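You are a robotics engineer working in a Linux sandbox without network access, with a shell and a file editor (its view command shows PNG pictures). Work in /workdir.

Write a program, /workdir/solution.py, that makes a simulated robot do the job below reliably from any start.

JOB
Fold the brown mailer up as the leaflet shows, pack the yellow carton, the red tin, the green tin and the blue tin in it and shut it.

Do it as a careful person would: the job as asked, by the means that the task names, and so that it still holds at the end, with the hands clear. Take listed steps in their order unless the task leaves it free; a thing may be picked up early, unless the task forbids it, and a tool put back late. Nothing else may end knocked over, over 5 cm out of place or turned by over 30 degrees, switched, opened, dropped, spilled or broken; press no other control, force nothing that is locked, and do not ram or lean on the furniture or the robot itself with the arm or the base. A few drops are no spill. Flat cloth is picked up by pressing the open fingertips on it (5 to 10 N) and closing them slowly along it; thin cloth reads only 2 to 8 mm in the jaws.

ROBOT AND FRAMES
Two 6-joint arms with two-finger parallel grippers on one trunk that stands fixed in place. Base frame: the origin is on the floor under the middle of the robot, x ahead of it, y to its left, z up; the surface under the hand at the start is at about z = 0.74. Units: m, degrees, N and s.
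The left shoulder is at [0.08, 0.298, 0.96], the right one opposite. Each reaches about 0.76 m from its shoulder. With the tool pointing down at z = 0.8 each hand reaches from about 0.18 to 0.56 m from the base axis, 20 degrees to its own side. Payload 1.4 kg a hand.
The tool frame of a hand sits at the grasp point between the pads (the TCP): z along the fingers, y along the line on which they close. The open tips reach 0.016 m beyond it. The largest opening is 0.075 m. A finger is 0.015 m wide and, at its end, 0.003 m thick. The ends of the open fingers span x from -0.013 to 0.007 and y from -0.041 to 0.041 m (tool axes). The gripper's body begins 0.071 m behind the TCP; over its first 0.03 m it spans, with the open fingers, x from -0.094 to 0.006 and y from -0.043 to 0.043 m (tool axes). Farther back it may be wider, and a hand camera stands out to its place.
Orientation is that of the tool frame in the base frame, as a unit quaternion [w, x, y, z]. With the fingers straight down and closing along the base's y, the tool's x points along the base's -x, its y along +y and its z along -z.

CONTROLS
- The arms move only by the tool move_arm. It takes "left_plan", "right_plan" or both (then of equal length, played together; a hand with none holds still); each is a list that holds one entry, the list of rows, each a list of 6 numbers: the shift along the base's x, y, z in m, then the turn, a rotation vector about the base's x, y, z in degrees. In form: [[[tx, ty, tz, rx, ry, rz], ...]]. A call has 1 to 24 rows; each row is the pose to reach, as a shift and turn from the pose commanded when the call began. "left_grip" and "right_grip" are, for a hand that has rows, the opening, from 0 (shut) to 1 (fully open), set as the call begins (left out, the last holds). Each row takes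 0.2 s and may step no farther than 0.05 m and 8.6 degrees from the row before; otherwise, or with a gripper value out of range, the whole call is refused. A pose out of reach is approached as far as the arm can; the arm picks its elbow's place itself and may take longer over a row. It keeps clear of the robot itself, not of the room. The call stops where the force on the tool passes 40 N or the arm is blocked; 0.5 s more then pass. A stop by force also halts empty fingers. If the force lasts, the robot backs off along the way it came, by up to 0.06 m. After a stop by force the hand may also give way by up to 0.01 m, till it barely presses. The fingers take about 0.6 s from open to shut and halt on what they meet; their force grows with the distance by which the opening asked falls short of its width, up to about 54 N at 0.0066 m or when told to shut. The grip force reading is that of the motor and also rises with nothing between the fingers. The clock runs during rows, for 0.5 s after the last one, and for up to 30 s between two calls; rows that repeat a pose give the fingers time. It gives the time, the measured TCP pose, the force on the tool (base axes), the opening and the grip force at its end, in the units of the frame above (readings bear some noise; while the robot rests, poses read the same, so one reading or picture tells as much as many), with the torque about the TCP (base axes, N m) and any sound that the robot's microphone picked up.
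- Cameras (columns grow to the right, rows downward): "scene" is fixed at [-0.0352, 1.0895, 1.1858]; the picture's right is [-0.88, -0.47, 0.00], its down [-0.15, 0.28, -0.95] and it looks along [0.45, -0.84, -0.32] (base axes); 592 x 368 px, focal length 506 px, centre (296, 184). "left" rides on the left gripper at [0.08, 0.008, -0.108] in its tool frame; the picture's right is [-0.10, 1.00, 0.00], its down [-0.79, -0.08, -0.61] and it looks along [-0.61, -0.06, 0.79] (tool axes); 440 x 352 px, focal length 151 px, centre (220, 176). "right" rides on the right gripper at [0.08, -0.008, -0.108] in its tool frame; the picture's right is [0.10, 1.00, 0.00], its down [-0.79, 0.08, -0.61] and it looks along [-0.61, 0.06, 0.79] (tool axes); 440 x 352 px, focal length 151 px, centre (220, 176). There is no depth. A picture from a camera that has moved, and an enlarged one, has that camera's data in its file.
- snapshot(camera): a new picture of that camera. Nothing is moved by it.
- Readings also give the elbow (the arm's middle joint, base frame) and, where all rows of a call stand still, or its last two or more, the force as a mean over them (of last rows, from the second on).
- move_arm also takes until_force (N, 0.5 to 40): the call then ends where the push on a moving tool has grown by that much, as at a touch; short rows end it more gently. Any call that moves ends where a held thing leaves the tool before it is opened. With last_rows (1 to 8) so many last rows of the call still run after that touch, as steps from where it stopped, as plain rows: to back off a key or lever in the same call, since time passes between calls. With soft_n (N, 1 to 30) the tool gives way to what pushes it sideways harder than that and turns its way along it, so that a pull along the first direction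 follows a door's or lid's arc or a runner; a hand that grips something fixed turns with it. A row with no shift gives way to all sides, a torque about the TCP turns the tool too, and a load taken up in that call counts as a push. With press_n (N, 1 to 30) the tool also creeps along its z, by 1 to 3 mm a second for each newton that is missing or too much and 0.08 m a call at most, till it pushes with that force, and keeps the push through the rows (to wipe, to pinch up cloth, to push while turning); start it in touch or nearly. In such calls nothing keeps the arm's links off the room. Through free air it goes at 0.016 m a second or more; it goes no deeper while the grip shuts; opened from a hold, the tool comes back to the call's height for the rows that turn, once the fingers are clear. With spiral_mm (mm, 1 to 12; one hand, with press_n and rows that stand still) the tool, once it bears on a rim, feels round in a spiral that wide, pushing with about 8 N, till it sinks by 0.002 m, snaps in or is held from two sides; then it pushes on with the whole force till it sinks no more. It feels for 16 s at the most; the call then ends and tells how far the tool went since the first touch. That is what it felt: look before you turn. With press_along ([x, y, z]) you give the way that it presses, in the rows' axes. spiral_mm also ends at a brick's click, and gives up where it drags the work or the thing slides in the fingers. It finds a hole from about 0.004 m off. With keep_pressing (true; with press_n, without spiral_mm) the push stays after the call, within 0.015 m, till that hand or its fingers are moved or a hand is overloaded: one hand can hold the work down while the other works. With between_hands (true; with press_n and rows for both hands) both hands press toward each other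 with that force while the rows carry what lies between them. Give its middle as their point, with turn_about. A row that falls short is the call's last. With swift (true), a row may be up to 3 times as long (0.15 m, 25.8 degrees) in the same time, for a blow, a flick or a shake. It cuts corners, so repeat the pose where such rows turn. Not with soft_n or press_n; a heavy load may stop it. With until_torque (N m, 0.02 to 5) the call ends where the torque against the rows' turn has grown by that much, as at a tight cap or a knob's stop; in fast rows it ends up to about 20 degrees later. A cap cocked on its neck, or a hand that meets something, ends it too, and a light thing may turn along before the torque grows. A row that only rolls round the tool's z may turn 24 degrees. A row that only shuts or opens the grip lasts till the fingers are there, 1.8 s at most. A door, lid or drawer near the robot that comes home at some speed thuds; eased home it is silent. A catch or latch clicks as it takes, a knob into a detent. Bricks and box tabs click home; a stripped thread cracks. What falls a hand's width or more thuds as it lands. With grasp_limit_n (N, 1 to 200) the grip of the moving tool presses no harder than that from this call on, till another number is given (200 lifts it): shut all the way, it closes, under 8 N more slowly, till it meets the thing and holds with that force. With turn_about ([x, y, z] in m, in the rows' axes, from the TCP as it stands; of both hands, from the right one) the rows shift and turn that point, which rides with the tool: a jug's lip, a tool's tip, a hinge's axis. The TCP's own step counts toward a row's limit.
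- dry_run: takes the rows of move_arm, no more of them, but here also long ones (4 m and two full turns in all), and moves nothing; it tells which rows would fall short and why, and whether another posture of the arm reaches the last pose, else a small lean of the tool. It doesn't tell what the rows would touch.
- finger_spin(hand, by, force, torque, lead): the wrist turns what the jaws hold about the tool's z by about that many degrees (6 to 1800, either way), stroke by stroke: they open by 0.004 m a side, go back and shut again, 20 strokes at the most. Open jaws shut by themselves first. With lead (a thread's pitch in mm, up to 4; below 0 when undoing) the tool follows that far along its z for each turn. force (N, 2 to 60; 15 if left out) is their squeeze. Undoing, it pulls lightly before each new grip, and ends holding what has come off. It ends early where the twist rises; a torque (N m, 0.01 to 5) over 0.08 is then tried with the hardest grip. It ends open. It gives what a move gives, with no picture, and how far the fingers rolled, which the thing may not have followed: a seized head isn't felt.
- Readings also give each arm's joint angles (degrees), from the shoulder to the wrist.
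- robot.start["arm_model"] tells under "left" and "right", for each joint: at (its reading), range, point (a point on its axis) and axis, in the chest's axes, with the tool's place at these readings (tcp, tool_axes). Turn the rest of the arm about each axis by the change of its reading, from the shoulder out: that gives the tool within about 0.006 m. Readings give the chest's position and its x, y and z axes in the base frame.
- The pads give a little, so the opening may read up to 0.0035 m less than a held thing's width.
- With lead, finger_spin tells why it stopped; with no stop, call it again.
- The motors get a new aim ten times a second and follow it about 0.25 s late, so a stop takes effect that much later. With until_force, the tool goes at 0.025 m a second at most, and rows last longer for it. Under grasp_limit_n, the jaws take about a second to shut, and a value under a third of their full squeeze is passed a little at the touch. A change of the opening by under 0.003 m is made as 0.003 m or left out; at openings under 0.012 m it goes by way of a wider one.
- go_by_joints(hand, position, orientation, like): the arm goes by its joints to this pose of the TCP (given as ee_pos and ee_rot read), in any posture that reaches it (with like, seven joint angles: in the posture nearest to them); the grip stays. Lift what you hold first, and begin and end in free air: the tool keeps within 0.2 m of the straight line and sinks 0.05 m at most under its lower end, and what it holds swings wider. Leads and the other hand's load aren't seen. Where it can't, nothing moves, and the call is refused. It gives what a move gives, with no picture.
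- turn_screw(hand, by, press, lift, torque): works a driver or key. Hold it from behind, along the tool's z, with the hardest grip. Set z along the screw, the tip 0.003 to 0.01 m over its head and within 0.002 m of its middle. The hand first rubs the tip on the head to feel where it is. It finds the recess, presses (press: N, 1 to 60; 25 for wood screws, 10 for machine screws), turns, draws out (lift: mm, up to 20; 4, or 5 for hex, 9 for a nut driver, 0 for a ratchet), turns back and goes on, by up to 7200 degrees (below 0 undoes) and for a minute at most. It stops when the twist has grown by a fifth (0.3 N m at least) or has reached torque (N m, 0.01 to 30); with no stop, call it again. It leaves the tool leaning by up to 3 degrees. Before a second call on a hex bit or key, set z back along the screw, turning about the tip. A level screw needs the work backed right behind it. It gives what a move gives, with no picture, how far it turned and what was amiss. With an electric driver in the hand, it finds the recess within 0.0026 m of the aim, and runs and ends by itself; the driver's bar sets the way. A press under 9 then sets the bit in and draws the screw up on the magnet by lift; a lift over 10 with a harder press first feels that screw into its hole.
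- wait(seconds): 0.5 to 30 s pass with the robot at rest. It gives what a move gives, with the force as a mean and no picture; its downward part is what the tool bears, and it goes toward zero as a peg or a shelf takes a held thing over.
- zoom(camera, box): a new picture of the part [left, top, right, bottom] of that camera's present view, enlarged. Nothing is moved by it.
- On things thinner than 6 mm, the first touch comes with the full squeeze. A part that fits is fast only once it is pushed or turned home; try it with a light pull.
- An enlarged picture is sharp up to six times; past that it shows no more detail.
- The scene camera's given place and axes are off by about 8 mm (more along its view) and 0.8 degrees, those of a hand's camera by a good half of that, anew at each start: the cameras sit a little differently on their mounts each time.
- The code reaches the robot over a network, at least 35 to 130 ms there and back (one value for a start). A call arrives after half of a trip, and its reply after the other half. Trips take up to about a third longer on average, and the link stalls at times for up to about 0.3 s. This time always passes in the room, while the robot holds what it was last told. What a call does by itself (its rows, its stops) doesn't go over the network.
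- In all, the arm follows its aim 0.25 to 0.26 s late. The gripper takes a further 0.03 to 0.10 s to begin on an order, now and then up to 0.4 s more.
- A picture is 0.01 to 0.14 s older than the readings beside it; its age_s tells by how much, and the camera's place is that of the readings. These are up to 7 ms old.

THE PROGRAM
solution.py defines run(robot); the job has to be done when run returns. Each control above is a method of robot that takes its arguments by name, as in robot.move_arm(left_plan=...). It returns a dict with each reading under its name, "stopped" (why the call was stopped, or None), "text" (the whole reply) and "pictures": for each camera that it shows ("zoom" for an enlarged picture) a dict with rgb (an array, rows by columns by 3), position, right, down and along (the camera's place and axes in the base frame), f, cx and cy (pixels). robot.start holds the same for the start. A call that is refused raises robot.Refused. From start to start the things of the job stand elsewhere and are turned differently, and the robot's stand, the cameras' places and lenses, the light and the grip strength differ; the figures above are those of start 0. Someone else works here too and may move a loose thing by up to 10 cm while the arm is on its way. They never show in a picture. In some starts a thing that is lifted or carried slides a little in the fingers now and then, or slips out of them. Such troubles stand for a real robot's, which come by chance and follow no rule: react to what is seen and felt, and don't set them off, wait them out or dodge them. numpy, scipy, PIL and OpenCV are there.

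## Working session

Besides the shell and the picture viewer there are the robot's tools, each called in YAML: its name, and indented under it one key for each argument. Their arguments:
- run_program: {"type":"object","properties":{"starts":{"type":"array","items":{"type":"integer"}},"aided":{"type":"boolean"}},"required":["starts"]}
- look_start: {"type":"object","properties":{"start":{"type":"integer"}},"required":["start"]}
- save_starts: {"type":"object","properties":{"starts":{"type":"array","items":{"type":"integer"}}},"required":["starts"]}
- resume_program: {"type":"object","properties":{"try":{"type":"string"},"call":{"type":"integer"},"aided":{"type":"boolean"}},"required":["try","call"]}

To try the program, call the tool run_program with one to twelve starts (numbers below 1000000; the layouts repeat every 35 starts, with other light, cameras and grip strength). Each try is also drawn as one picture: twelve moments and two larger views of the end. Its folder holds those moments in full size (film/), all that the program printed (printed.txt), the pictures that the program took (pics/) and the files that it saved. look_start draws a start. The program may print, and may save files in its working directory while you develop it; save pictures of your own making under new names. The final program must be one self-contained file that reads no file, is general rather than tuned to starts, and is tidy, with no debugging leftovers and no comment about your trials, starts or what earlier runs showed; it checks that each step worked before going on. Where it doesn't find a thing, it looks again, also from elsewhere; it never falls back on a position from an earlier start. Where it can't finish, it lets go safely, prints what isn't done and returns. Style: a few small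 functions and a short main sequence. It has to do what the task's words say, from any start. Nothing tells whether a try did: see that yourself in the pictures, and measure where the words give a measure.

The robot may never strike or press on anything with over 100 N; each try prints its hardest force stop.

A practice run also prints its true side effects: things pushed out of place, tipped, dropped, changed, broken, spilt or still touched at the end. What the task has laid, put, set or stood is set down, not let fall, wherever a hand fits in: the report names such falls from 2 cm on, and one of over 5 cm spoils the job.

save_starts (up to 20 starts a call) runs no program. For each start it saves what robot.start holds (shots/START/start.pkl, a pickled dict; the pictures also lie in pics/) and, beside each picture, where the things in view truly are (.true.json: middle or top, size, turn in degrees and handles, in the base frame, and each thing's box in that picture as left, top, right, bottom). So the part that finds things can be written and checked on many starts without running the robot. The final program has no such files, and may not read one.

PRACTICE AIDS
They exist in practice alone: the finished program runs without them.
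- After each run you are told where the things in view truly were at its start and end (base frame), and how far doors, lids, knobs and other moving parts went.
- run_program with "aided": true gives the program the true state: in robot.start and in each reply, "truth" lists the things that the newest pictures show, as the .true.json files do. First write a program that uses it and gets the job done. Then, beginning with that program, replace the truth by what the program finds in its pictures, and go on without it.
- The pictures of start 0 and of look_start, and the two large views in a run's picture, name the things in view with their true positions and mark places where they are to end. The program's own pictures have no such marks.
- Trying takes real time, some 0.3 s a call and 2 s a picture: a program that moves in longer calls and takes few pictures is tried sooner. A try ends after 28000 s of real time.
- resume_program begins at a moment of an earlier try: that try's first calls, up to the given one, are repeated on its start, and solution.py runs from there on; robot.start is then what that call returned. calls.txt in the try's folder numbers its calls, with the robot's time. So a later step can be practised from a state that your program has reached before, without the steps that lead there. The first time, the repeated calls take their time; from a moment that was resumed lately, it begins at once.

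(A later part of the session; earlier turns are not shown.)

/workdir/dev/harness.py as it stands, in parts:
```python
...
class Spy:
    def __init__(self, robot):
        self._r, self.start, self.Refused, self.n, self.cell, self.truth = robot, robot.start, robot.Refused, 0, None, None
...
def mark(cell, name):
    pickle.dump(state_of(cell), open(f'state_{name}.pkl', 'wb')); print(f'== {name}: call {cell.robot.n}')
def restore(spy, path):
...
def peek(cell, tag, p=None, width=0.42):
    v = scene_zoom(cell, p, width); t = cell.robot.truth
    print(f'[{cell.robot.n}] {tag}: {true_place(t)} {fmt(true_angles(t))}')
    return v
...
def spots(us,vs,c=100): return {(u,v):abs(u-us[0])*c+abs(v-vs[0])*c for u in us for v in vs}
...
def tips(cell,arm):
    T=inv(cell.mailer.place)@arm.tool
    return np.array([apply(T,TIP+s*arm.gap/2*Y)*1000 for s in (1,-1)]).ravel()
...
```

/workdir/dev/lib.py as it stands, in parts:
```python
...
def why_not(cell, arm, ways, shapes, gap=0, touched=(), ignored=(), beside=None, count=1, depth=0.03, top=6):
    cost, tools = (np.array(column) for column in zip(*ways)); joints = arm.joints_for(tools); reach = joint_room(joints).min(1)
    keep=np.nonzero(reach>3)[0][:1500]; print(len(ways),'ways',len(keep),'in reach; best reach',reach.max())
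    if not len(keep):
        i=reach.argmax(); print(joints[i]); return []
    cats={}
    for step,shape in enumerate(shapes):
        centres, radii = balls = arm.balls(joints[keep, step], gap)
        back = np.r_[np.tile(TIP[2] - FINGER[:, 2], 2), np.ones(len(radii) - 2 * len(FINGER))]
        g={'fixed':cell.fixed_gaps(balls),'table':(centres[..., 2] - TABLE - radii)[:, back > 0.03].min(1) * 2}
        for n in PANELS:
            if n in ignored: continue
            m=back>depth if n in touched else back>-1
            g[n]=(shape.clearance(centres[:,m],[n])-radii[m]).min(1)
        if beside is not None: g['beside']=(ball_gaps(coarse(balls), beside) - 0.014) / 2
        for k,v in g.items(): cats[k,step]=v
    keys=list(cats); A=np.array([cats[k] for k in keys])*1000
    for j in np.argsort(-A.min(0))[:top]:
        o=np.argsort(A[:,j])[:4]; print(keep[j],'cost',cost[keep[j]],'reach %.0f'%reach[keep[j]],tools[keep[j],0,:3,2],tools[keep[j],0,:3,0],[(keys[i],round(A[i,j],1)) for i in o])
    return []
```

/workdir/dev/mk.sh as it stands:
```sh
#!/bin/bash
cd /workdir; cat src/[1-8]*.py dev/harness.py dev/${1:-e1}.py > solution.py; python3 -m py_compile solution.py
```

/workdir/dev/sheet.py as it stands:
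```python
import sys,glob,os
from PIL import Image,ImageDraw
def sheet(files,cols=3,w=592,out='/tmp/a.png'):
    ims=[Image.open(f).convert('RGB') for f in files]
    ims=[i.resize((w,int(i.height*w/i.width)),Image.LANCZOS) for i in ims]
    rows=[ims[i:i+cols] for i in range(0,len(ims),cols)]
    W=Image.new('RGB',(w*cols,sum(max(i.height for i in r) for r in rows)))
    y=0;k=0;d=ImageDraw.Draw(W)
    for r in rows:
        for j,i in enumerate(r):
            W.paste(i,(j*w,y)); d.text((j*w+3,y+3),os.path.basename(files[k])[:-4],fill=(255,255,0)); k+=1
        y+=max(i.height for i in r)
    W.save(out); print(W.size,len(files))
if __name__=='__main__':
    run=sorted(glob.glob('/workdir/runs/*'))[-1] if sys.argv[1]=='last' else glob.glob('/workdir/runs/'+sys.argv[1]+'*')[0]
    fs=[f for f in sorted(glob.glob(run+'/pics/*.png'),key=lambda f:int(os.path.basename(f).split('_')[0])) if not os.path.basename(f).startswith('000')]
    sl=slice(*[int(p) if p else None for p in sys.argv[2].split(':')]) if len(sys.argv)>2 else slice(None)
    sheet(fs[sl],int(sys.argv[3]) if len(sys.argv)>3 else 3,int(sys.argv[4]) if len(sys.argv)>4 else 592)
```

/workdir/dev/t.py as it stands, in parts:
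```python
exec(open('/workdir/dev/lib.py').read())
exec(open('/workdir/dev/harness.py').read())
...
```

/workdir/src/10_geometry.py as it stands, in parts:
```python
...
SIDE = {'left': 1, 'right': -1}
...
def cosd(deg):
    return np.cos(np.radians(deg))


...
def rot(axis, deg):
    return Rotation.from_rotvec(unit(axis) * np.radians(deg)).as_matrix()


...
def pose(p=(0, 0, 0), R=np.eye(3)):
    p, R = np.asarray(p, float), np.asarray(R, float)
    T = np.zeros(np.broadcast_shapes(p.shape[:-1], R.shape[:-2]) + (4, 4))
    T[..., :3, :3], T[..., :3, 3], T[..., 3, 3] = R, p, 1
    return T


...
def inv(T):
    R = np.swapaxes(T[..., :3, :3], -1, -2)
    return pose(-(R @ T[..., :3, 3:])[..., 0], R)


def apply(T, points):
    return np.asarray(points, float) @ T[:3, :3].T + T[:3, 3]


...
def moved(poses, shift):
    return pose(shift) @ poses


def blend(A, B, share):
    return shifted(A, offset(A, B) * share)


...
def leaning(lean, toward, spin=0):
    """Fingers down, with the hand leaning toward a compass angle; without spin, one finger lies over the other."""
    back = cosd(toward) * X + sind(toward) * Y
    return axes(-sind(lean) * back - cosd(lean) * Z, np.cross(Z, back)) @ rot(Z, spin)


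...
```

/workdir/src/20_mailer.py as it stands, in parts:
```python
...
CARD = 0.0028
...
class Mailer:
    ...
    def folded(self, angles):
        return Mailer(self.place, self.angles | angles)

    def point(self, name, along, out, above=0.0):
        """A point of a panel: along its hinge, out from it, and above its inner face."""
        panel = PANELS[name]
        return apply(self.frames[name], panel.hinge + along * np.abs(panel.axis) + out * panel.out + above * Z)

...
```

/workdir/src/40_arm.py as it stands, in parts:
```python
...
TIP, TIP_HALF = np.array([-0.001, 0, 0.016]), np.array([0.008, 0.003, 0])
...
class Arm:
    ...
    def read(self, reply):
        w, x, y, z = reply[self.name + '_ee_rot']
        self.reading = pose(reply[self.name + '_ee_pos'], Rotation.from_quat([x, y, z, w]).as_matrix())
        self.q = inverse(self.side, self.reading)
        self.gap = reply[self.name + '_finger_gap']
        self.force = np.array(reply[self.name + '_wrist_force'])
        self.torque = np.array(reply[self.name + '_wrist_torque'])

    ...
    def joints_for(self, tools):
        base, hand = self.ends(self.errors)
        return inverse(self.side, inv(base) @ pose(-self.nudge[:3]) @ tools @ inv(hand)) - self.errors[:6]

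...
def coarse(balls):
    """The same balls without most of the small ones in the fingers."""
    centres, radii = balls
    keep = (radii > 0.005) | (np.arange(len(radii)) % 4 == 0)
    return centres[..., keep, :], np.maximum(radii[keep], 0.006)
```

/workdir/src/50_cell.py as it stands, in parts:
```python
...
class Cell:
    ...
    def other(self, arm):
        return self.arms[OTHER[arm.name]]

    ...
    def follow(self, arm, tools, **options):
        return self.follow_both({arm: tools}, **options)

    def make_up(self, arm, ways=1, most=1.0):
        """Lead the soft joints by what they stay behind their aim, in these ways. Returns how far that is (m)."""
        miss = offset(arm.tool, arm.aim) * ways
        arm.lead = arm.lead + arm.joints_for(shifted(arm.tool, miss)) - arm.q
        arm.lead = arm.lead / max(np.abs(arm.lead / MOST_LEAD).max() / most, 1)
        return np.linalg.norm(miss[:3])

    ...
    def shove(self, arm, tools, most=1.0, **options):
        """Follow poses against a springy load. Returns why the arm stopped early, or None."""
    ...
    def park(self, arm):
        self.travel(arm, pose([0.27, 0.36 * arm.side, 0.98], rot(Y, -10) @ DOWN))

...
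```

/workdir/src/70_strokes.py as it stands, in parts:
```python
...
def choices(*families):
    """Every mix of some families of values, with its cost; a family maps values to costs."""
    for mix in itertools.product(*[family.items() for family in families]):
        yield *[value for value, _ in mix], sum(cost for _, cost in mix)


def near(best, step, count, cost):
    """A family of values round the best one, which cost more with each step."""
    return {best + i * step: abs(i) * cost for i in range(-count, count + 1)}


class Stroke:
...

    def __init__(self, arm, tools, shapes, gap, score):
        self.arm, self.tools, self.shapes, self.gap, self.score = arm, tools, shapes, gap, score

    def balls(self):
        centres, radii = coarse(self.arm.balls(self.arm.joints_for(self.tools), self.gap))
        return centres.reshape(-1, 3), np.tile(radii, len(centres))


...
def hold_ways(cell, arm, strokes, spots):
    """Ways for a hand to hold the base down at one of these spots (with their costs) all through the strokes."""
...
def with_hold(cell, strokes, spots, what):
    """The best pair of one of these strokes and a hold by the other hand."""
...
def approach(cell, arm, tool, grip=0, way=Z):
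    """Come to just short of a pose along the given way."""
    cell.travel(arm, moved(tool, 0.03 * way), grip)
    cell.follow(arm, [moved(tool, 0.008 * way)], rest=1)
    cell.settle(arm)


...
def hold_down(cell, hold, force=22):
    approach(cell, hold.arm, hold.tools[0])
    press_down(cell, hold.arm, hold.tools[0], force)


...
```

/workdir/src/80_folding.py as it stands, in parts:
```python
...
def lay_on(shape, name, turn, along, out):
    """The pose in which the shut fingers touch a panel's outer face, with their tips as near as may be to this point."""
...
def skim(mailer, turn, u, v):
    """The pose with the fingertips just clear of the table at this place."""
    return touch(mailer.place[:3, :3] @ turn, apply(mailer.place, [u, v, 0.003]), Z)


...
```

```bash
cd /workdir; cat runs/040*/printed.txt | cut -c1-200 | head -70
```

```text
pry right inner right 6.839109810173367 51.49999999999999 [ 0.1  0.  -1. ]
[ 3.6  1.8 27.6] 0.0749 [ -16.9 -169.6    0.7  -17.1 -244.5   -1.1]
[ 0.4  0.3 26.4] 0.0718 [ -16.9 -171.2    0.7  -17.  -243.    -1. ]
[ 1.1 -0.7 24.1] 0.0709 [ -15.9 -169.9    1.8  -15.5 -239.6   15.2] 8.0
[ 4.1  2.5 18. ] 0.0652 [ -14.4 -175.6    2.9  -14.  -234.7   30.6] 21.5
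[-1.  -1.6 12. ] 0.0585 [ -14.5 -178.4    5.6  -13.9 -224.5   41.7] 36.7
[ 0.7 -2.8 10.5] 0.0585 [ -14.5 -176.6    6.2  -14.  -214.    51.3] 48.9
[416] look: seen [384.1 -82.3   5.9] front=71 back=68 LI=13 RW=23 RI=14 agree 482 | true [388. -83.   6. 742.   0.] RI=16 RW=25 front=72 back=68
      all true: RI=16 RW=25 front=72 back=68
== pried: call 416
[np.float64(6.204962786440292), np.float64(5.305352167568287)] 10.0 [ 0.  0. -1.] [-20.   -0.    2.8]
[-0.7 -0.8 21.1] [-21.3  -1.5   0.6 -21.3  -1.5   0.6]
[ 0.3 -0.7 -0.7] [-0.1 -0.7 -0.7]
   [-3.8  1.2  1.2] [ 0.2  0.1 -0.4  0.1  0.4 -0.2] [ 1.  -0.4 21. ] None
[429] step: [388. -83.   6. 741.   0.] LFE=10 front=82 LI=16 back=68
   [-3.8  1.1 -0.4] [ 0.1  0.3 -0.3 -1.7 -0.3 -0.6] [ 0.4 -1.1 22. ] None
[431] step: [388. -83.   6. 741.   0.] LFE=29 front=83 LI=16 back=68
   [-3.2  2.7  2.1] [ 0.   0.3 -0.  -1.5 -0.5 -0.4] [ 0.8 -0.4 21.9] None
[433] step: [388. -83.   6. 741.   0.] LFE=65 front=80 LI=16 back=68
   [-3.4  4.1  2.5] [ 0.2  0.2 -0.2 -0.6 -0.6 -0.5] [ 1.2  0.2 20.9] None
[435] step: [388. -83.   6. 741.   0.] LFE=88 front=74 back=68 LI=16
   [-3.1  2.9  2.4] [ 0.1  0.3 -0.1 -0.3 -1.1 -0.2] [ 1.1 -0.1 21.4] None
[437] step: [388. -83.   6. 741.   0.] LFE=109 front=70 back=68 LI=16
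   [2.3 1.1 1.5] [ 0.2  0.4 -0.  -0.2 -0.9 -0.1] [ 0.9 -0.2 21. ] None
[439] step: [388. -83.   6. 741.   0.] LFE=131 front=67 back=68 LI=16
[442] end: [388. -83.   6. 741.   0.] LFE=132 front=67 back=68 LI=16
[445] released: [388. -83.   6. 741.   0.] front=67 LFE=77 LI=16 back=68
[447] look: seen [381.6 -81.3   5.6] front=66 back=67 LFE=73 LI=12 RW=24 RI=20 agree 212 | true [388. -83.   6. 741.   0.] front=67 LFE=77 LI=16 back=68
      all true: LFE=77 front=67 back=68 LI=16
[-0.2 -0.9 -0.5] [ 0.5 -0.7 -0.5]
   [ 6.5  0.6 -3.7] [ 0.1 -0.  -0.   0.6 -0.5  0.7] [ 1.1 -0.3 22.5] None
[454] step: [388. -83.   6. 741.   0.] LBE=18 front=67 LI=16 back=68 LFE=77
   [ 5.4  0.7 -4. ] [ 0.2 -0.3  0.3 -0.1 -0.1  1.1] [ 1.7 -0.5 22.4] None
[456] step: [388. -83.   6. 741.   0.] LBE=40 front=67 LI=16 back=68 LFE=77
   [ 3.1  1.4 -2. ] [ 0.2 -0.4 -0.1  0.4  0.   0.2] [ 1.9  0.  20.4] None
[458] step: [388. -83.   6. 741.   0.] LBE=65 front=67 LI=16 LFE=77 back=68
   [1.8 0.8 0.3] [ 0.2 -0.2  0.1 -0.2  0.5  0.1] [ 1.6 -0.5 21.8] None
[460] step: [388. -83.   6. 741.   0.] LBE=89 front=67 LFE=77 back=68 LI=16
   [1.  1.4 4.6] [ 0.2  0.4 -0.1 -0.7  0.4  0.3] [ 0.1  0.4 20.3] None
[462] step: [388. -83.   6. 741.   0.] LBE=112 front=67 LFE=77 back=68 LI=16
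   [-0.2  0.7  2.2] [ 0.2 -0.1 -0.  -0.1  0.9  0.2] [ 1.8 -0.3 21.3] None
[464] step: [388. -83.   6. 741.   0.] LBE=135 front=67 LFE=77 back=63 LI=16
[467] end: [388. -83.   6. 741.   0.] LBE=135 front=67 LFE=77 back=63 LI=16
[470] released: [388. -83.   6. 741.   0.] front=67 LI=16 LBE=79 back=63 LFE=77
[472] look: seen [381.7 -81.9   5.8] front=65 back=65 LFE=77 LBE=81 LI=13 RW=24 RI=18 agree 207 | true [388. -83.   6. 741.   0.] front=67 LI=16 LBE=79 back=63 LFE=77
      all true: LBE=79 front=67 LFE=77 back=63 LI=16
== leftears: call 473
[np.float64(6.310082613282722), np.float64(0.9826162916778873)] 11.848956321935312 [ 0.  0. -1.] [0.  0.  2.8]
[ 0.8  1.2 23. ] [-2.7  5.4 -0.8 -2.7  5.4 -0.8]
[ 0.5  0.6 -0.7] [-0.3  0.7 -0.7]
   [-3.5  0.4  1.5] [ 0.  -0.1  0.1 -0.6 -0.6  0. ] [ 0.9  1.4 22.3] None
[490] step: [388. -83.   6. 741.   0.] RFE=14 front=70 back=63 RI=16 LFE=77 LBE=79
   [-1.5 -1.4 -0.4] [ 0.   0.2 -0.1 -0.6 -1.5 -0.1] [ 1.3  1.  22.7] None
[492] step: [388. -83.   6. 741.   0.] RFE=40 front=70 back=63 RI=16 LFE=77 LBE=79
   [-3.7  0.2  3.3] [-0.1  0.1  0.1 -0.3 -1.3 -0. ] [ 0.5  1.3 22.4] None
[494] step: [388. -83.   6. 741.   0.] RFE=67 front=70 back=63 RI=16 LFE=77 LBE=78
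   [-0.4 -1.3 -1. ] [ 0.1  0.1  0.1  0.1 -1.   0.2] [ 1.6  0.3 22.7] None
[496] step: [388. -83.   6. 741.   0.] RFE=90 front=70 back=63 RI=16 LFE=77 LBE=78
   [-1.9 -0.3  0.8] [ 0.2  0.2 -0.   0.6 -0.4 -0.2] [ 0.4  0.1 23.3] None
[498] step: [388. -83.   6. 741.   0.] RFE=116 front=68 back=63 LFE=77 LBE=78 RI=16
   [ 3.8 -1.7 -0.9] [ 0.2  0.2  0.1  0.5 -0.   0.1] [ 1.4  1.6 22.6] None
[500] step: [388. -83.   6. 741.   0.] RFE=138 front=65 back=63 LFE=77 LBE=78 RI=16
[503] end: [388. -83.   6. 741.   0.] RFE=139 front=65 back=63 LFE=77 LBE=78 RI=16
[506] released: [388. -83.   6. 741.   0.] front=65 RFE=81 back=63 RI=16 LFE=77 LBE=78
[508] look: seen [381.1 -83.8   5.7] front=64 back=64 LFE=79 LBE=77 LI=15 RFE=75 RW=23 RI=16 agree 228 | true [388. -83.   6. 741.   0.] front=65 RFE=81 back=63 RI=16 LFE=77 LBE=78
      all true: RFE=81 front=65 back=63 LFE=77 LBE=78 RI=16
[-0.1  0.7 -0.7] [ 0.1  0.7 -0.7]
   [ 8.5 -1.  -4. ] [-0.  -0.2  0.2  0.4 -0.4  0.4] [ 0.3  1.6 22.9] None
[515] step: [388. -83.   6. 741.   0.] RBE=16 front=65 back=68 RI=16 RW=25 LBE=78 LFE=77 RFE=81
   [ 8.5 -2.3 -4.7] [-0.  -0.3  0.5  0.5 -0.6  0.2] [ 0.3  2.1 22. ] None
```

```bash
cd /workdir; python3 - <<'E'
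p='src/70_strokes.py'; s=open(p).read()
s=s.replace("centres, radii = balls = arm.balls(joints[keep, step], gap)","centres, radii = balls = arm.balls(joints[keep, step], gap[step])")
s=s.replace("""    joints = arm.joints_for(tools)
    reach =""","""    joints, gap = arm.joints_for(tools), np.broadcast_to(gap, len(shapes))
    reach =""")
s=s.replace("""        centres, radii = coarse(self.arm.balls(self.arm.joints_for(self.tools), self.gap))
        return centres.reshape(-1, 3), np.tile(radii, len(centres))""","""        balls = [coarse(self.arm.balls(q, gap)) for q, gap in zip(self.arm.joints_for(self.tools), self.gaps)]
        return [np.concatenate(part) for part in zip(*balls)]""")
s=s.replace("""    def __init__(self, arm, tools, shapes, gap, score):
        self.arm, self.tools, self.shapes, self.gap, self.score = arm, tools, shapes, gap, score""","""    def __init__(self, arm, tools, shapes, gaps, score):
        self.arm, self.tools, self.shapes, self.gaps, self.score = arm, tools, shapes, gaps, score""")
open(p,'w').write(s)
p='dev/lib.py'; s=open(p).read()
s=s.replace("arm.balls(joints[keep, step], gap)","arm.balls(joints[keep, step], np.broadcast_to(gap,len(shapes))[step])")
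open(p,'w').write(s)
E
cat >> src/80_folding.py <<'E'


def side_shape(mailer, side, outer, rolled):
    """The mailer with a side wall raised, and rolled over by this much beyond the bend that its inner wall has."""
    ears = {f'{side} {end} ear': max(mailer.angles[f'{side} {end} ear'], min(outer, 90)) for end in ('front', 'back')}
    top = max(rolled - mailer.angles[side + ' inner'] * (1 - rolled / 180), 0) / 2
    return mailer.folded({side + ' outer': outer, side + ' top': top, side + ' inner': rolled - top} | ears)


def side_wall_ways(cell, arm):
    """Ways to slip the shut fingers under an inner wall, raise the side, open them astride it and roll it over."""
    mailer, side, name = cell.mailer, arm.side, arm.name + ' inner'
    rest = mailer.angles[name]
    stages = [(0, rest, 54), (0, rest, 54), (15, rest, 54), (35, rest + 2, 52), (55, rest + 4, 45), (75, rest + 8, 36),
              (90, rest + 18, 26), (92, 58, 12), (92, 82, 0)]
    wraps = [82, 100, 118, 136, 152, 166, 178]
    shapes = [side_shape(mailer, arm.name, outer, rolled) for outer, rolled, _ in stages]
    shapes += [side_shape(mailer, arm.name, 90, rolled) for rolled in wraps]
    edge = abs(apply(inv(mailer.place), mailer.point(name, 0, 0.0633))[1])
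    inner = np.array([apply(inv(mailer.place), shape.point(name, 0, 0.048, -CARD - 0.001)) for shape in shapes[len(stages):]])
    gaps = 0.1046 + np.array([0.012, 0.004, 0.002, 0.001, 0, 0, 0]) - side * inner[:, 1]
    ways = []
    for along, pitch, cost in choices(near(0, 0.01, 3, 1.5), {0: 0, 7: 1, 14: 2, 21: 3.5, 28: 5}):
        turns = [rot(Y, -pitch * (1 - lean / 54)) @ leaning(lean, side * 90, 90 - 90 * side) for _, _, lean in stages]
        path = [skim(mailer, turns[0], along, side * (edge + v)) for v in (0.008, -0.009)]
        path += [lay_on(shape, name, turn, along, 0.051) for shape, turn in zip(shapes[2:], turns[2:])]
        path += [mailer.place @ pose(point + [along, side * gap / 2, 0] - turns[-1] @ TIP, turns[-1]) for point, gap in zip(inner, gaps)]
        ways.append((cost, path))
    return rank(cell, arm, ways, shapes, np.r_[np.zeros(len(stages)), gaps], [name], depth=0.075, count=3,
                ignored=[f'{arm.name} {part}' for part in ('outer', 'top', 'front ear', 'back ear')])
E
cat > /tmp/c.py <<'E'
exec(open('/workdir/dev/lib.py').read())
exec(open('/workdir/dev/harness.py').read())
class S: pass
cell=restore(S(),'/workdir/runs/040_start14/state_rightears.pkl')
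for side in SIDE:
    for s in side_wall_ways(cell,cell.arms[side]):
        print(s.score,s.gaps*1000); print(np.array([apply(inv(cell.mailer.place)@t,TIP) for t in s.tools]).T*1000)
        print([(h.score,h.tools[0][:3,2],apply(inv(cell.mailer.place),apply(h.tools[0],TIP))*1000) for h in hold_ways(cell,cell.other(s.arm),[s],spots((0,-0.02,0.02),(-0.03*s.arm.side,-0.06*s.arm.side)))])
        break
rank=why_not
for side in SIDE: side_wall_ways(cell,cell.arms[side])
E
python3 /tmp/c.py | sed 's/np.float64//g'
```

```text
12.0 [ 0.   0.   0.   0.   0.   0.   0.   0.   0.  64.5 58.3 53.3 44.8 33.9 23.5 13.8]
[[  0.    0.   -0.    0.    0.   -0.    0.   -0.   -0.   -0.   -0.   -0.    0.    0.   -0.   -0. ]
 [244.  227.  218.8 195.7 160.6 116.1  75.2  55.   46.1  84.3  79.4  80.   83.2  87.6  92.8  97.7]
 [  5.4   5.4  42.6  81.5 109.  121.9 116.8 100.2  78.9  82.5  66.7  51.2  37.4  27.7  21.8  18.8]]
[((4.290411191534549), array([-0. ,  0.5, -0.9]), array([ -0. , -30. ,   5.9]))]
10.086701877594344 [ 0.   0.   0.   0.   0.   0.   0.   0.   0.  64.5 58.3 53.3 44.8 33.9 23.5 13.8]
[[ -10.   -10.   -10.   -10.   -10.   -10.   -10.   -10.   -10.   -10.   -10.   -10.   -10.   -10.   -10.   -10. ]
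 [-244.4 -227.4 -219.2 -196.2 -161.4 -116.8  -75.9  -54.9  -46.1  -84.3  -79.4  -79.9  -83.2  -87.6  -92.8  -97.7]
 [   5.4    5.4   41.8   81.   108.8  122.   117.2  100.2   78.9   82.5   66.7   51.2   37.4   27.7   21.8   18.8]]
[((4.88640265993196), array([ 0.3, -0.4, -0.9]), array([ 0. , 30. ,  5.9]))]
35 ways 35 in reach; best reach 33.79739317063429
5 cost 3.0 reach 22 [ 0.1 -0.8 -0.6] [-1.  -0.1  0. ] [(('base', 15), (16.0)), (('base', 14), (19.0)), (('base', 13), (24.9)), (('left inner', 15), (28.8))]
0 cost 4.5 reach 23 [ 0.1 -0.8 -0.6] [-1.  -0.1  0. ] [(('base', 15), (16.0)), (('base', 14), (19.0)), (('fixed', 0), (23.5)), (('base', 13), (24.9))]
10 cost 1.5 reach 20 [ 0.1 -0.8 -0.6] [-1.  -0.1  0. ] [(('base', 15), (16.0)), (('base', 14), (19.0)), (('lid', 15), (23.9)), (('left wing', 15), (23.9))]
6 cost 4.0 reach 29 [ 0.1 -0.8 -0.6] [-1.  -0.1  0. ] [(('base', 15), (15.4)), (('base', 14), (18.3)), (('base', 13), (24.3)), (('left inner', 15), (29.0))]
11 cost 2.5 reach 28 [ 0.1 -0.8 -0.6] [-1.  -0.1  0. ] [(('base', 15), (15.4)), (('base', 14), (18.3)), (('base', 13), (24.3)), (('left inner', 15), (29.0))]
1 cost 5.5 reach 30 [ 0.1 -0.8 -0.6] [-1.  -0.1  0. ] [(('base', 15), (15.4)), (('base', 14), (18.3)), (('fixed', 0), (23.5)), (('base', 13), (24.3))]
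35 ways 35 in reach; best reach 17.008831352413296
5 cost 3.0 reach 16 [-0.1  0.8 -0.6] [-1.  -0.1 -0. ] [(('base', 15), (16.0)), (('base', 14), (19.0)), (('right wing', 15), (21.7)), (('right wing', 14), (22.8))]
0 cost 4.5 reach 17 [-0.1  0.8 -0.6] [-1.  -0.1 -0. ] [(('base', 15), (16.0)), (('base', 14), (19.0)), (('base', 13), (24.9)), (('right inner', 15), (28.8))]
1 cost 5.5 reach 17 [-0.1  0.8 -0.6] [-1.  -0.1 -0. ] [(('base', 15), (15.4)), (('base', 14), (18.3)), (('base', 13), (24.3)), (('right inner', 15), (29.0))]
11 cost 2.5 reach 14 [-0.1  0.8 -0.6] [-1.  -0.1 -0. ] [(('base', 15), (15.4)), (('base', 14), (18.3)), (('right wing', 15), (23.1)), (('right wing', 14), (24.0))]
6 cost 4.0 reach 16 [-0.1  0.8 -0.6] [-1.  -0.1 -0. ] [(('base', 15), (15.4)), (('base', 14), (18.3)), (('base', 13), (24.3)), (('right inner', 15), (29.0))]
7 cost 5.0 reach 16 [-0.1  0.8 -0.6] [-1.  -0.1 -0. ] [(('base', 15), (14.7)), (('base', 14), (17.7)), (('base', 13), (23.6)), (('right inner', 15), (27.7))]
```

```bash
cd /workdir; cat > dev/e10.py <<'E'
def experiment(spy):
    cell = restore(spy,'/workdir/runs/040_start14/state_rightears.pkl')
    arm=cell.arms['left']
    s,h=with_hold(cell,side_wall_ways(cell,arm),spots((0,-0.02,0.02),(-0.03*arm.side,-0.06*arm.side)),'side')
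    cell.park(arm); hold_down(cell,h); print(h.arm.force,tips(cell,h.arm))
    p=apply(cell.mailer.place,[0,0.1,0.06])
    def st(tag): print('  ',tips(cell,arm),arm.force,f'{arm.gap*1000:.1f}'); peek(cell,tag,p,0.3)
    approach(cell,arm,s.tools[0]); cell.follow(arm,s.tools[:2],pace=0.006); st('in')
    for t in s.tools[2:9]: cell.shove(arm,[t],0.5); st('up')
    mark(cell,'over')
    for k in np.linspace(0,1,6)[1:]:
        cell.follow(arm,[blend(s.tools[8],s.tools[9],k)],grip=s.gaps[9]*k,pace=0.012)
    st('open')
    for t,g in zip(s.tools[10:],s.gaps[10:]):
        why=cell.follow(arm,[t],grip=g,pace=0.008,grasp_limit_n=15); cell.make_up(arm,[1,1,0,1,1,1],0.5); st('wrap')
    mark(cell,'wrapped')
    cell.follow(arm,[t],grip=0,rest=5,grasp_limit_n=15); st('squeezed')
    cell.follow(arm,[moved(t,-0.004*Z)],rest=2); st('down')
    cell.follow(arm,[moved(t,-0.004*Z)],rest=4,grip=0,grasp_limit_n=30); st('hard')
    mark(cell,'hard')
    cell.follow(arm,[t],grip=0.02,rest=3,grasp_limit_n=200); st('eased')
E
dev/mk.sh e10
```

```text
(no output)
```

resume_program:
  try: "040_start14"
  call: 534
  aided: true

```text
start 14: the program ran to its end; ended at 924 s after 53 calls; force stops 0; side effects: mailer is still touched; mailer left back ear is still touched; mailer right dust is still touched; picture: runs/041_start14/film.png
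truly, at the start (base frame, m): brown mailer middle [0.372, 0.043, 0.741], turned -92.0 degrees; yellow carton middle [0.529, -0.175, 0.751], turned -54.0 degrees; brown mailer inside top [0.376, 0.043, 0.743], turned -92.0 degrees; red tin middle [0.313, 0.359, 0.75], turned 120.0 degrees; green tin middle [0.526, 0.245, 0.75], turned -123.0 degrees; blue tin middle [0.27, -0.25, 0.75], turned -76.0 degrees; brown mailer right front ear middle [0.272, -0.082, 0.741], turned to -0.0 degrees (shut 90.0, open 0.0); brown mailer right outer wall middle [0.367, -0.093, 0.741], turned to 0.0 degrees (shut 90.0, open 0.0); brown mailer front wall middle [0.276, 0.047, 0.741], turned to 0.0 degrees (shut 90.0, open 0.0); brown mailer right wall top middle [0.365, -0.129, 0.741], turned to 0.0 degrees (shut 90.0, open 0.0); brown mailer right inner wall middle [0.364, -0.164, 0.741], turned to 0.0 degrees (shut 90.0, open 0.0); brown mailer left front ear middle [0.282, 0.175, 0.741], turned to -0.0 degrees (shut 90.0, open 0.0); brown mailer left outer wall middle [0.378, 0.179, 0.741], turned to 0.0 degrees (shut 90.0, open 0.0); brown mailer left wall top middle [0.379, 0.215, 0.741], turned to 0.0 degrees (shut 90.0, open 0.0); brown mailer right back ear middle [0.462, -0.089, 0.741], turned to 0.0 degrees (shut 90.0, open 0.0); brown mailer left inner wall middle [0.381, 0.25, 0.741], turned to 0.0 degrees (shut 90.0, open 0.0)
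truly, at the end (base frame, m): brown mailer middle [0.387, -0.083, 0.741], turned -84.0 degrees; yellow carton middle [0.427, -0.598, 0.751], turned 0.0 degrees; brown mailer inside top [0.391, -0.082, 0.743], turned -84.0 degrees; red tin middle [0.313, 0.359, 0.75], turned 120.0 degrees; green tin middle [0.422, 0.448, 0.75], turned 90.0 degrees; blue tin middle [0.305, -0.603, 0.75], turned 32.0 degrees; brown mailer left outer wall middle [0.373, 0.049, 0.757], turned to 27.4 degrees (shut 90.0, open 0.0); brown mailer left front ear middle [0.325, 0.018, 0.782], turned to 77.0 degrees (shut 90.0, open 0.0); brown mailer left back ear middle [0.426, 0.025, 0.781], turned to 84.2 degrees (shut 90.0, open 0.0); brown mailer left wall top middle [0.37, 0.081, 0.773], turned to 0.7 degrees (shut 90.0, open 0.0); brown mailer left inner wall middle [0.37, 0.076, 0.806], turned to 75.7 degrees (shut 90.0, open 0.0); brown mailer right front ear middle [0.348, -0.192, 0.782], turned to 81.4 degrees (shut 90.0, open 0.0); brown mailer right back ear middle [0.448, -0.181, 0.781], turned to 80.4 degrees (shut 90.0, open 0.0); brown mailer front wall middle [0.31, -0.091, 0.771], turned to 65.4 degrees (shut 90.0, open 0.0); brown mailer back wall middle [0.464, -0.074, 0.772], turned to 67.2 degrees (shut 90.0, open 0.0); brown mailer right outer wall middle [0.402, -0.218, 0.742], turned to 0.1 degrees (shut 90.0, open 0.0)
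truly, parts that move: brown mailer right front ear turns from 90 (shut) to 0 (open) degrees: -0 at the start, -0 to 139 on the way, 81.4 at the end; brown mailer right outer wall turns from 90 (shut) to 0 (open) degrees: 0 at the start, -0.2 to 0.2 on the way, 0.1 at the end; brown mailer front wall turns from 90 (shut) to 0 (open) degrees: 0 at the start, 0 to 83.3 on the way, 65.4 at the end; brown mailer right wall top turns from 90 (shut) to 0 (open) degrees: 0 at the start, -1.4 to 8.6 on the way, -1.2 at the end; brown mailer right inner wall turns from 90 (shut) to 0 (open) degrees: 0 at the start, 0 to 48.9 on the way, 15.9 at the end; brown mailer left front ear turns from 90 (shut) to 0 (open) degrees: -0 at the start, -0 to 131.8 on the way, 77 at the end; brown mailer left outer wall turns from 90 (shut) to 0 (open) degrees: 0 at the start, 0 to 86.2 on the way, 27.4 at the end; brown mailer left wall top turns from 90 (shut) to 0 (open) degrees: 0 at the start, -0.8 to 13.1 on the way, 0.7 at the end
1 front=65 RBE=80 back=63 LO=42 LFE=77 LBE=78
   [ -0.  115.5 124.3  -0.  115.5 124.3] [-5.   4.4  1.7] 0.0
[555] up: [388. -83.   6. 741.   0.] LI=37 LT=9 RFE=81 front=65 RBE=80 back=63 LO=64 LFE=77 LBE=78
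   [ -0.2  75.1 118.5  -0.2  75.1 118.5] [-3.7  4.9  2.6] 0.0
[557] up: [387. -83.   6. 741.   0.] LI=43 LT=11 RFE=81 front=65 RBE=80 back=63 LO=79 LFE=84 LBE=84
   [ -0.1  52.1 102.7  -0.1  52.1 102.7] [-7.1  5.7  1.1] 0.0
[559] up: [387. -83.   6. 741.   0.] LI=53 LT=13 RFE=81 front=65 RBE=80 back=63 LO=86 LFE=88 LBE=88
   [ 0.1 46.9 79.   0.1 46.9 79. ] [-6.5  6.6  1.8] 0.0
[561] up: [387. -83.   6. 741.   0.] LI=78 LT=13 RFE=81 LO=85 front=65 RBE=80 LFE=87 LBE=87 back=63
== over: call 561
   [ -0.8 117.8  81.8  -0.5  53.   80.9] [ 4.9 -4.7  1. ] 64.8
[567] open: [387. -83.   6. 741.   0.] LI=93 LFE=77 RFE=81 LBE=70 front=65 LO=42 LT=9 RBE=80 back=65
   [ -2.7 117.   72.1  -2.7  58.   70.2] [-3.9  5.3 10.3] 59.0
[569] wrap: [387. -83.   6. 741.   0.] LI=102 LFE=77 LBE=67 LO=37 RFE=81 LT=9 RBE=80 front=65 back=67
   [ -3.5 125.7  66.7  -4.4  72.   62.8] [ 3.7  2.7 21.7] 53.8
[571] wrap: [387. -83.   6. 741.   0.] LI=103 LFE=77 LBE=60 LO=30 LT=9 RFE=81 RBE=80 front=65 back=70
   [ -6.6 131.6  59.4  -7.6  85.   55.2] [ 3.8  5.  31.1] 46.8
[573] wrap: [387. -83.   6. 741.   0.] LI=103 LFE=77 LO=28 LBE=58 LT=9 RFE=81 RBE=80 front=65 back=71
   [ -1.1 103.7  30.1  -1.1  69.7  30.3] [-0.5  1.9  1.3] 34.0
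[575] wrap: [387. -83.   6. 741.   0.] LI=152 LFE=94 LBE=94 LO=30 LT=8 RFE=81 RBE=80 front=65 back=67
   [ 2.9 96.  22.8  3.1 71.  23.7] [ 3.8 -4.9 -1.2] 25.0
[577] wrap: [387. -83.   6. 741.   0.] LBE=97 LO=27 LFE=78 LI=84 RFE=81 RBE=80 front=65 back=67
   [  0.2 102.5  18.    0.2  89.4  18. ] [-4.2  3.  -0.4] 13.1
[579] wrap: [387. -83.   6. 741.   0.] LO=27 LFE=77 LBE=91 LI=76 RFE=81 RBE=80 front=65 back=67
== wrapped: call 579
   [ 0.6 98.7 19.5  0.6 96.5 19.5] [ 1.  -1.3 -0.7] 2.2
[581] squeezed: [387. -83.   6. 741.   0.] LO=27 LFE=77 LBE=93 LI=76 RFE=81 front=65 RBE=80 back=66
   [ 1.  99.7 18.6  1.  97.5 18.6] [-3.5  1.9  3.6] 2.2
[583] down: [387. -83.   6. 741.   0.] LO=27 LFE=77 LBE=93 LI=76 RFE=81 front=65 RBE=80 back=66
   [ 0.2 99.9 17.6  0.2 97.9 17.6] [ 1.6 -1.7  3.7] 2.0
[585] hard: [387. -83.   6. 741.   0.] LO=27 LFE=77 LBE=92 LI=76 RFE=81 RBE=80 front=65 back=67
== hard: call 585
   [  0.4 109.   18.6   0.4  88.8  18.6] [ 4.5 -4.7 -1.2] 20.2
[587] eased: [387. -83.   6. 741.   0.] LO=27 LFE=77 LBE=84 LI=76 RFE=81 RBE=80 front=65 back=67
```

```bash
cd /workdir; cat runs/041*/printed.txt | cut -c1-200 | head -24; python3 dev/sheet.py 041 : 5 380
```

```text
[ 1. -3. 25.] [ -5.3 -35.    1.5  -5.3 -35.    1.5]
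   [  0.3 226.6   5.9   0.3 226.6   5.9] [0.8 1.3 0.5] 0.0
[547] in: [388. -83.   6. 741.   0.] LI=18 RFE=81 front=65 RBE=80 back=63 LFE=77
   [  0.5 218.9  42.3   0.5 218.9  42.3] [ 2.9  1.5 -4.3] 0.0
[549] up: [388. -83.   6. 741.   0.] LI=27 LT=4 RFE=81 front=65 RBE=80 back=63 LO=9 LFE=77
   [  0.1 196.3  80.4   0.1 196.3  80.4] [ 0.9  1.7 -3.4] 0.0
[551] up: [388. -83.   6. 741.   0.] LI=35 LT=8 RFE=81 front=65 RBE=80 back=63 LO=23 LFE=77 LBE=78
   [ -0.6 160.2 109.2  -0.6 160.2 109.2] [-0.2  1.6 -1.9] 0.0
[553] up: [388. -83.   6. 741.   0.] LI=37 LT=9 RFE=81 front=65 RBE=80 back=63 LO=42 LFE=77 LBE=78
   [ -0.  115.5 124.3  -0.  115.5 124.3] [-5.   4.4  1.7] 0.0
[555] up: [388. -83.   6. 741.   0.] LI=37 LT=9 RFE=81 front=65 RBE=80 back=63 LO=64 LFE=77 LBE=78
   [ -0.2  75.1 118.5  -0.2  75.1 118.5] [-3.7  4.9  2.6] 0.0
[557] up: [387. -83.   6. 741.   0.] LI=43 LT=11 RFE=81 front=65 RBE=80 back=63 LO=79 LFE=84 LBE=84
   [ -0.1  52.1 102.7  -0.1  52.1 102.7] [-7.1  5.7  1.1] 0.0
[559] up: [387. -83.   6. 741.   0.] LI=53 LT=13 RFE=81 front=65 RBE=80 back=63 LO=86 LFE=88 LBE=88
   [ 0.1 46.9 79.   0.1 46.9 79. ] [-6.5  6.6  1.8] 0.0
[561] up: [387. -83.   6. 741.   0.] LI=78 LT=13 RFE=81 LO=85 front=65 RBE=80 LFE=87 LBE=87 back=63
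== over: call 561
   [ -0.8 117.8  81.8  -0.5  53.   80.9] [ 4.9 -4.7  1. ] 64.8
[567] open: [387. -83.   6. 741.   0.] LI=93 LFE=77 RFE=81 LBE=70 front=65 LO=42 LT=9 RBE=80 back=65
   [ -2.7 117.   72.1  -2.7  58.   70.2] [-3.9  5.3 10.3] 59.0
[569] wrap: [387. -83.   6. 741.   0.] LI=102 LFE=77 LBE=67 LO=37 RFE=81 LT=9 RBE=80 front=65 back=67
   [ -3.5 125.7  66.7  -4.4  72.   62.8] [ 3.7  2.7 21.7] 53.8
[571] wrap: [387. -83.   6. 741.   0.] LI=103 LFE=77 LBE=60 LO=30 LT=9 RFE=81 RBE=80 front=65 back=70
(1900, 944) 19
```

View /tmp/a.png

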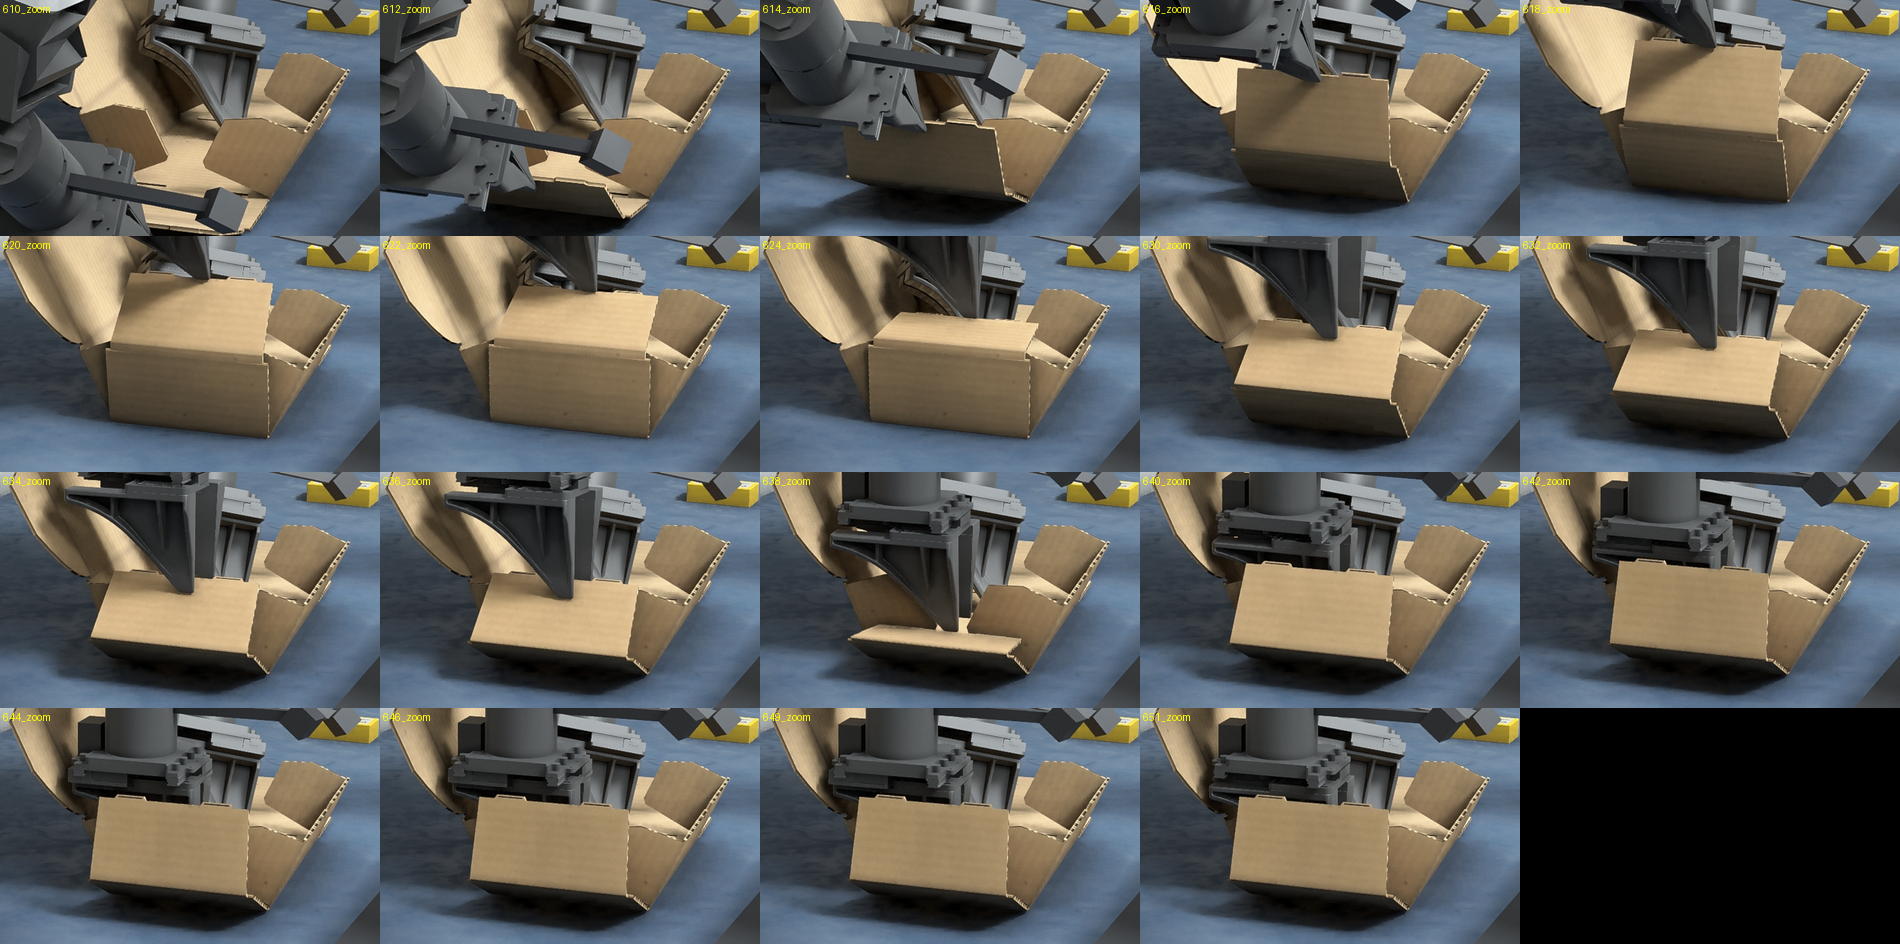

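```bash
cd /workdir; python3 - <<'E'
p='src/80_folding.py'; s=open(p).read()
i=s.index('def side_shape')
s=s[:i]+'''def side_shape(mailer, side, outer, rolled):
    """The mailer with a side wall raised and its inner wall rolled over."""
    ears = {f'{side} {end} ear': max(mailer.angles[f'{side} {end} ear'], min(outer, 90)) for end in ('front', 'back')}
    top = np.interp(rolled, (20, 60, 125, 180), (0, 12, 14, 60))
    return mailer.folded({side + ' outer': outer, side + ' top': top, side + ' inner': rolled - top} | ears)


def side_wall_ways(cell, arm):
    """Ways to slip the shut fingers under an inner wall, raise the side, open them astride it and roll it over."""
    mailer, side, name = cell.mailer, arm.side, arm.name + ' inner'
    rest = mailer.angles[name]
    outer = [0, 0, 10, 24, 43, 64, 80, 88, 90, 90, 90, 90, 90, 90, 90]
    rolled = [rest, rest, 30, 42, 46, 47, 54, 68, 86, 104, 122, 138, 153, 166, 178]
    leans = [54, 54, 54, 52, 46, 38, 30, 25, 22, 18, 14, 10, 6, 3, 0]
    gaps = np.array([0, 0, 0, 0, 18, 36, 54, 68, 0, 0, 0, 0, 0, 0, 0]) / 1000
    shapes = [side_shape(mailer, arm.name, *angles) for angles in zip(outer, rolled)]
    points = np.array([apply(inv(mailer.place), shape.point(name, 0, 0.051, -CARD / 2 - 0.002)) for shape in shapes])
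    gaps[8:] = (0.106 - side * points[8:, 1]) / cosd(np.array(leans[8:]))
    edge = abs(apply(inv(mailer.place), mailer.point(name, 0, 0.0633))[1])
    ways = []
    for along, pitch, cost in choices(near(0, 0.01, 3, 1.5), {0: 0, 7: 1, 14: 2, 21: 3.5, 28: 5}):
        turns = [rot(Y, -pitch * (1 - lean / 54)) @ leaning(lean, side * 90, 90 - 90 * side) for lean in leans]
        path = [skim(mailer, turns[0], along, side * (edge + v)) for v in (0.008, -0.009)]
        path += [lay_on(shape, name, turn, along, 0.051) for shape, turn in zip(shapes[2:4], turns[2:4])]
        path += [mailer.place @ pose(point + along * X - turn @ (TIP - side * gap / 2 * Y), turn)
                 for point, turn, gap in zip(points[4:], turns[4:], gaps[4:])]
        ways.append((cost, path))
    return rank(cell, arm, ways, shapes, gaps, [name], depth=0.075, count=3,
                ignored=[f'{arm.name} {part}' for part in ('outer', 'top', 'front ear', 'back ear')])
'''
open(p,'w').write(s)
E
python3 /tmp/c.py | sed 's/np.float64//g' | head -12
cat > dev/e10.py <<'E'
def experiment(spy):
    cell = restore(spy,'/workdir/runs/040_start14/state_rightears.pkl')
    arm=cell.arms['left']
    s,h=with_hold(cell,side_wall_ways(cell,arm),spots((0,-0.02,0.02),(-0.03*arm.side,-0.06*arm.side)),'side')
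    cell.park(arm); hold_down(cell,h); print(h.arm.force,tips(cell,h.arm))
    p=apply(cell.mailer.place,[0,0.1,0.06])
    def st(tag): print('  ',tips(cell,arm),arm.force,f'{arm.gap*1000:.1f}'); peek(cell,tag,p,0.25)
    approach(cell,arm,s.tools[0]); cell.follow(arm,s.tools[:2],pace=0.006)
    for i,(t,g) in enumerate(zip(s.tools[2:],s.gaps[2:])):
        why=cell.follow(arm,[t],grip=g,pace=0.008,grasp_limit_n=15); cell.make_up(arm,[1,1,i<6,1,1,1],0.5)
        if i>2: st('wrap')
        if i==6: mark(cell,'astride')
    mark(cell,'wrapped')
    cell.follow(arm,[t],grip=0,rest=5,grasp_limit_n=15); st('squeezed')
    cell.follow(arm,[moved(t,-0.004*Z)],rest=2); st('down')
    cell.follow(arm,[moved(t,-0.004*Z)],rest=4,grip=0,grasp_limit_n=30); st('hard')
    mark(cell,'hard')
    cell.follow(arm,[t],grip=0.02,rest=3,grasp_limit_n=200); st('eased')
E
dev/mk.sh e10
```

```text
12.0 [ 0.   0.   0.   0.  18.  36.  54.  68.  59.3 57.5 51.  43.  33.4 23.6 13.9]
[[  0.    0.   -0.    0.    0.    0.   -0.   -0.   -0.   -0.   -0.   -0.    0.   -0.    0. ]
 [244.  227.  215.9 193.1 165.7 132.9 104.9  89.9  78.5  78.6  81.2  84.8  89.4  94.2  99.1]
 [  5.4   5.4  43.7  76.3  95.6 104.2  98.   82.7  69.1  55.3  42.9  33.4  26.3  21.8  19.3]]
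[((9.0), array([ 0.1,  0.2, -1. ]), array([ -0. , -30. ,   4.5]))]
10.086701877594344 [ 0.   0.   0.   0.  18.  36.  54.  68.  59.3 57.5 51.  43.  33.4 23.6 13.9]
[[ -10.   -10.   -10.   -10.   -10.   -10.   -10.   -10.   -10.   -10.   -10.   -10.   -10.   -10.   -10. ]
 [-244.4 -227.4 -215.9 -193.1 -165.7 -132.9 -104.9  -89.9  -78.5  -78.6  -81.2  -84.8  -89.4  -94.2  -99.1]
 [   5.4    5.4   43.7   76.3   95.6  104.2   98.    82.7   69.1   55.3   42.9   33.4   26.3   21.8   19.3]]
[((9.0), array([ 0.2, -0.2, -1. ]), array([ 0. , 30. ,  4.5]))]
35 ways 35 in reach; best reach 33.79739317063429
5 cost 3.0 reach 34 [ 0.1 -0.8 -0.6] [-1.  -0.1  0. ] [(('base', 14), (16.5)), (('base', 13), (18.7)), (('base', 12), (22.0)), (('left inner', 14), (25.8))]
```

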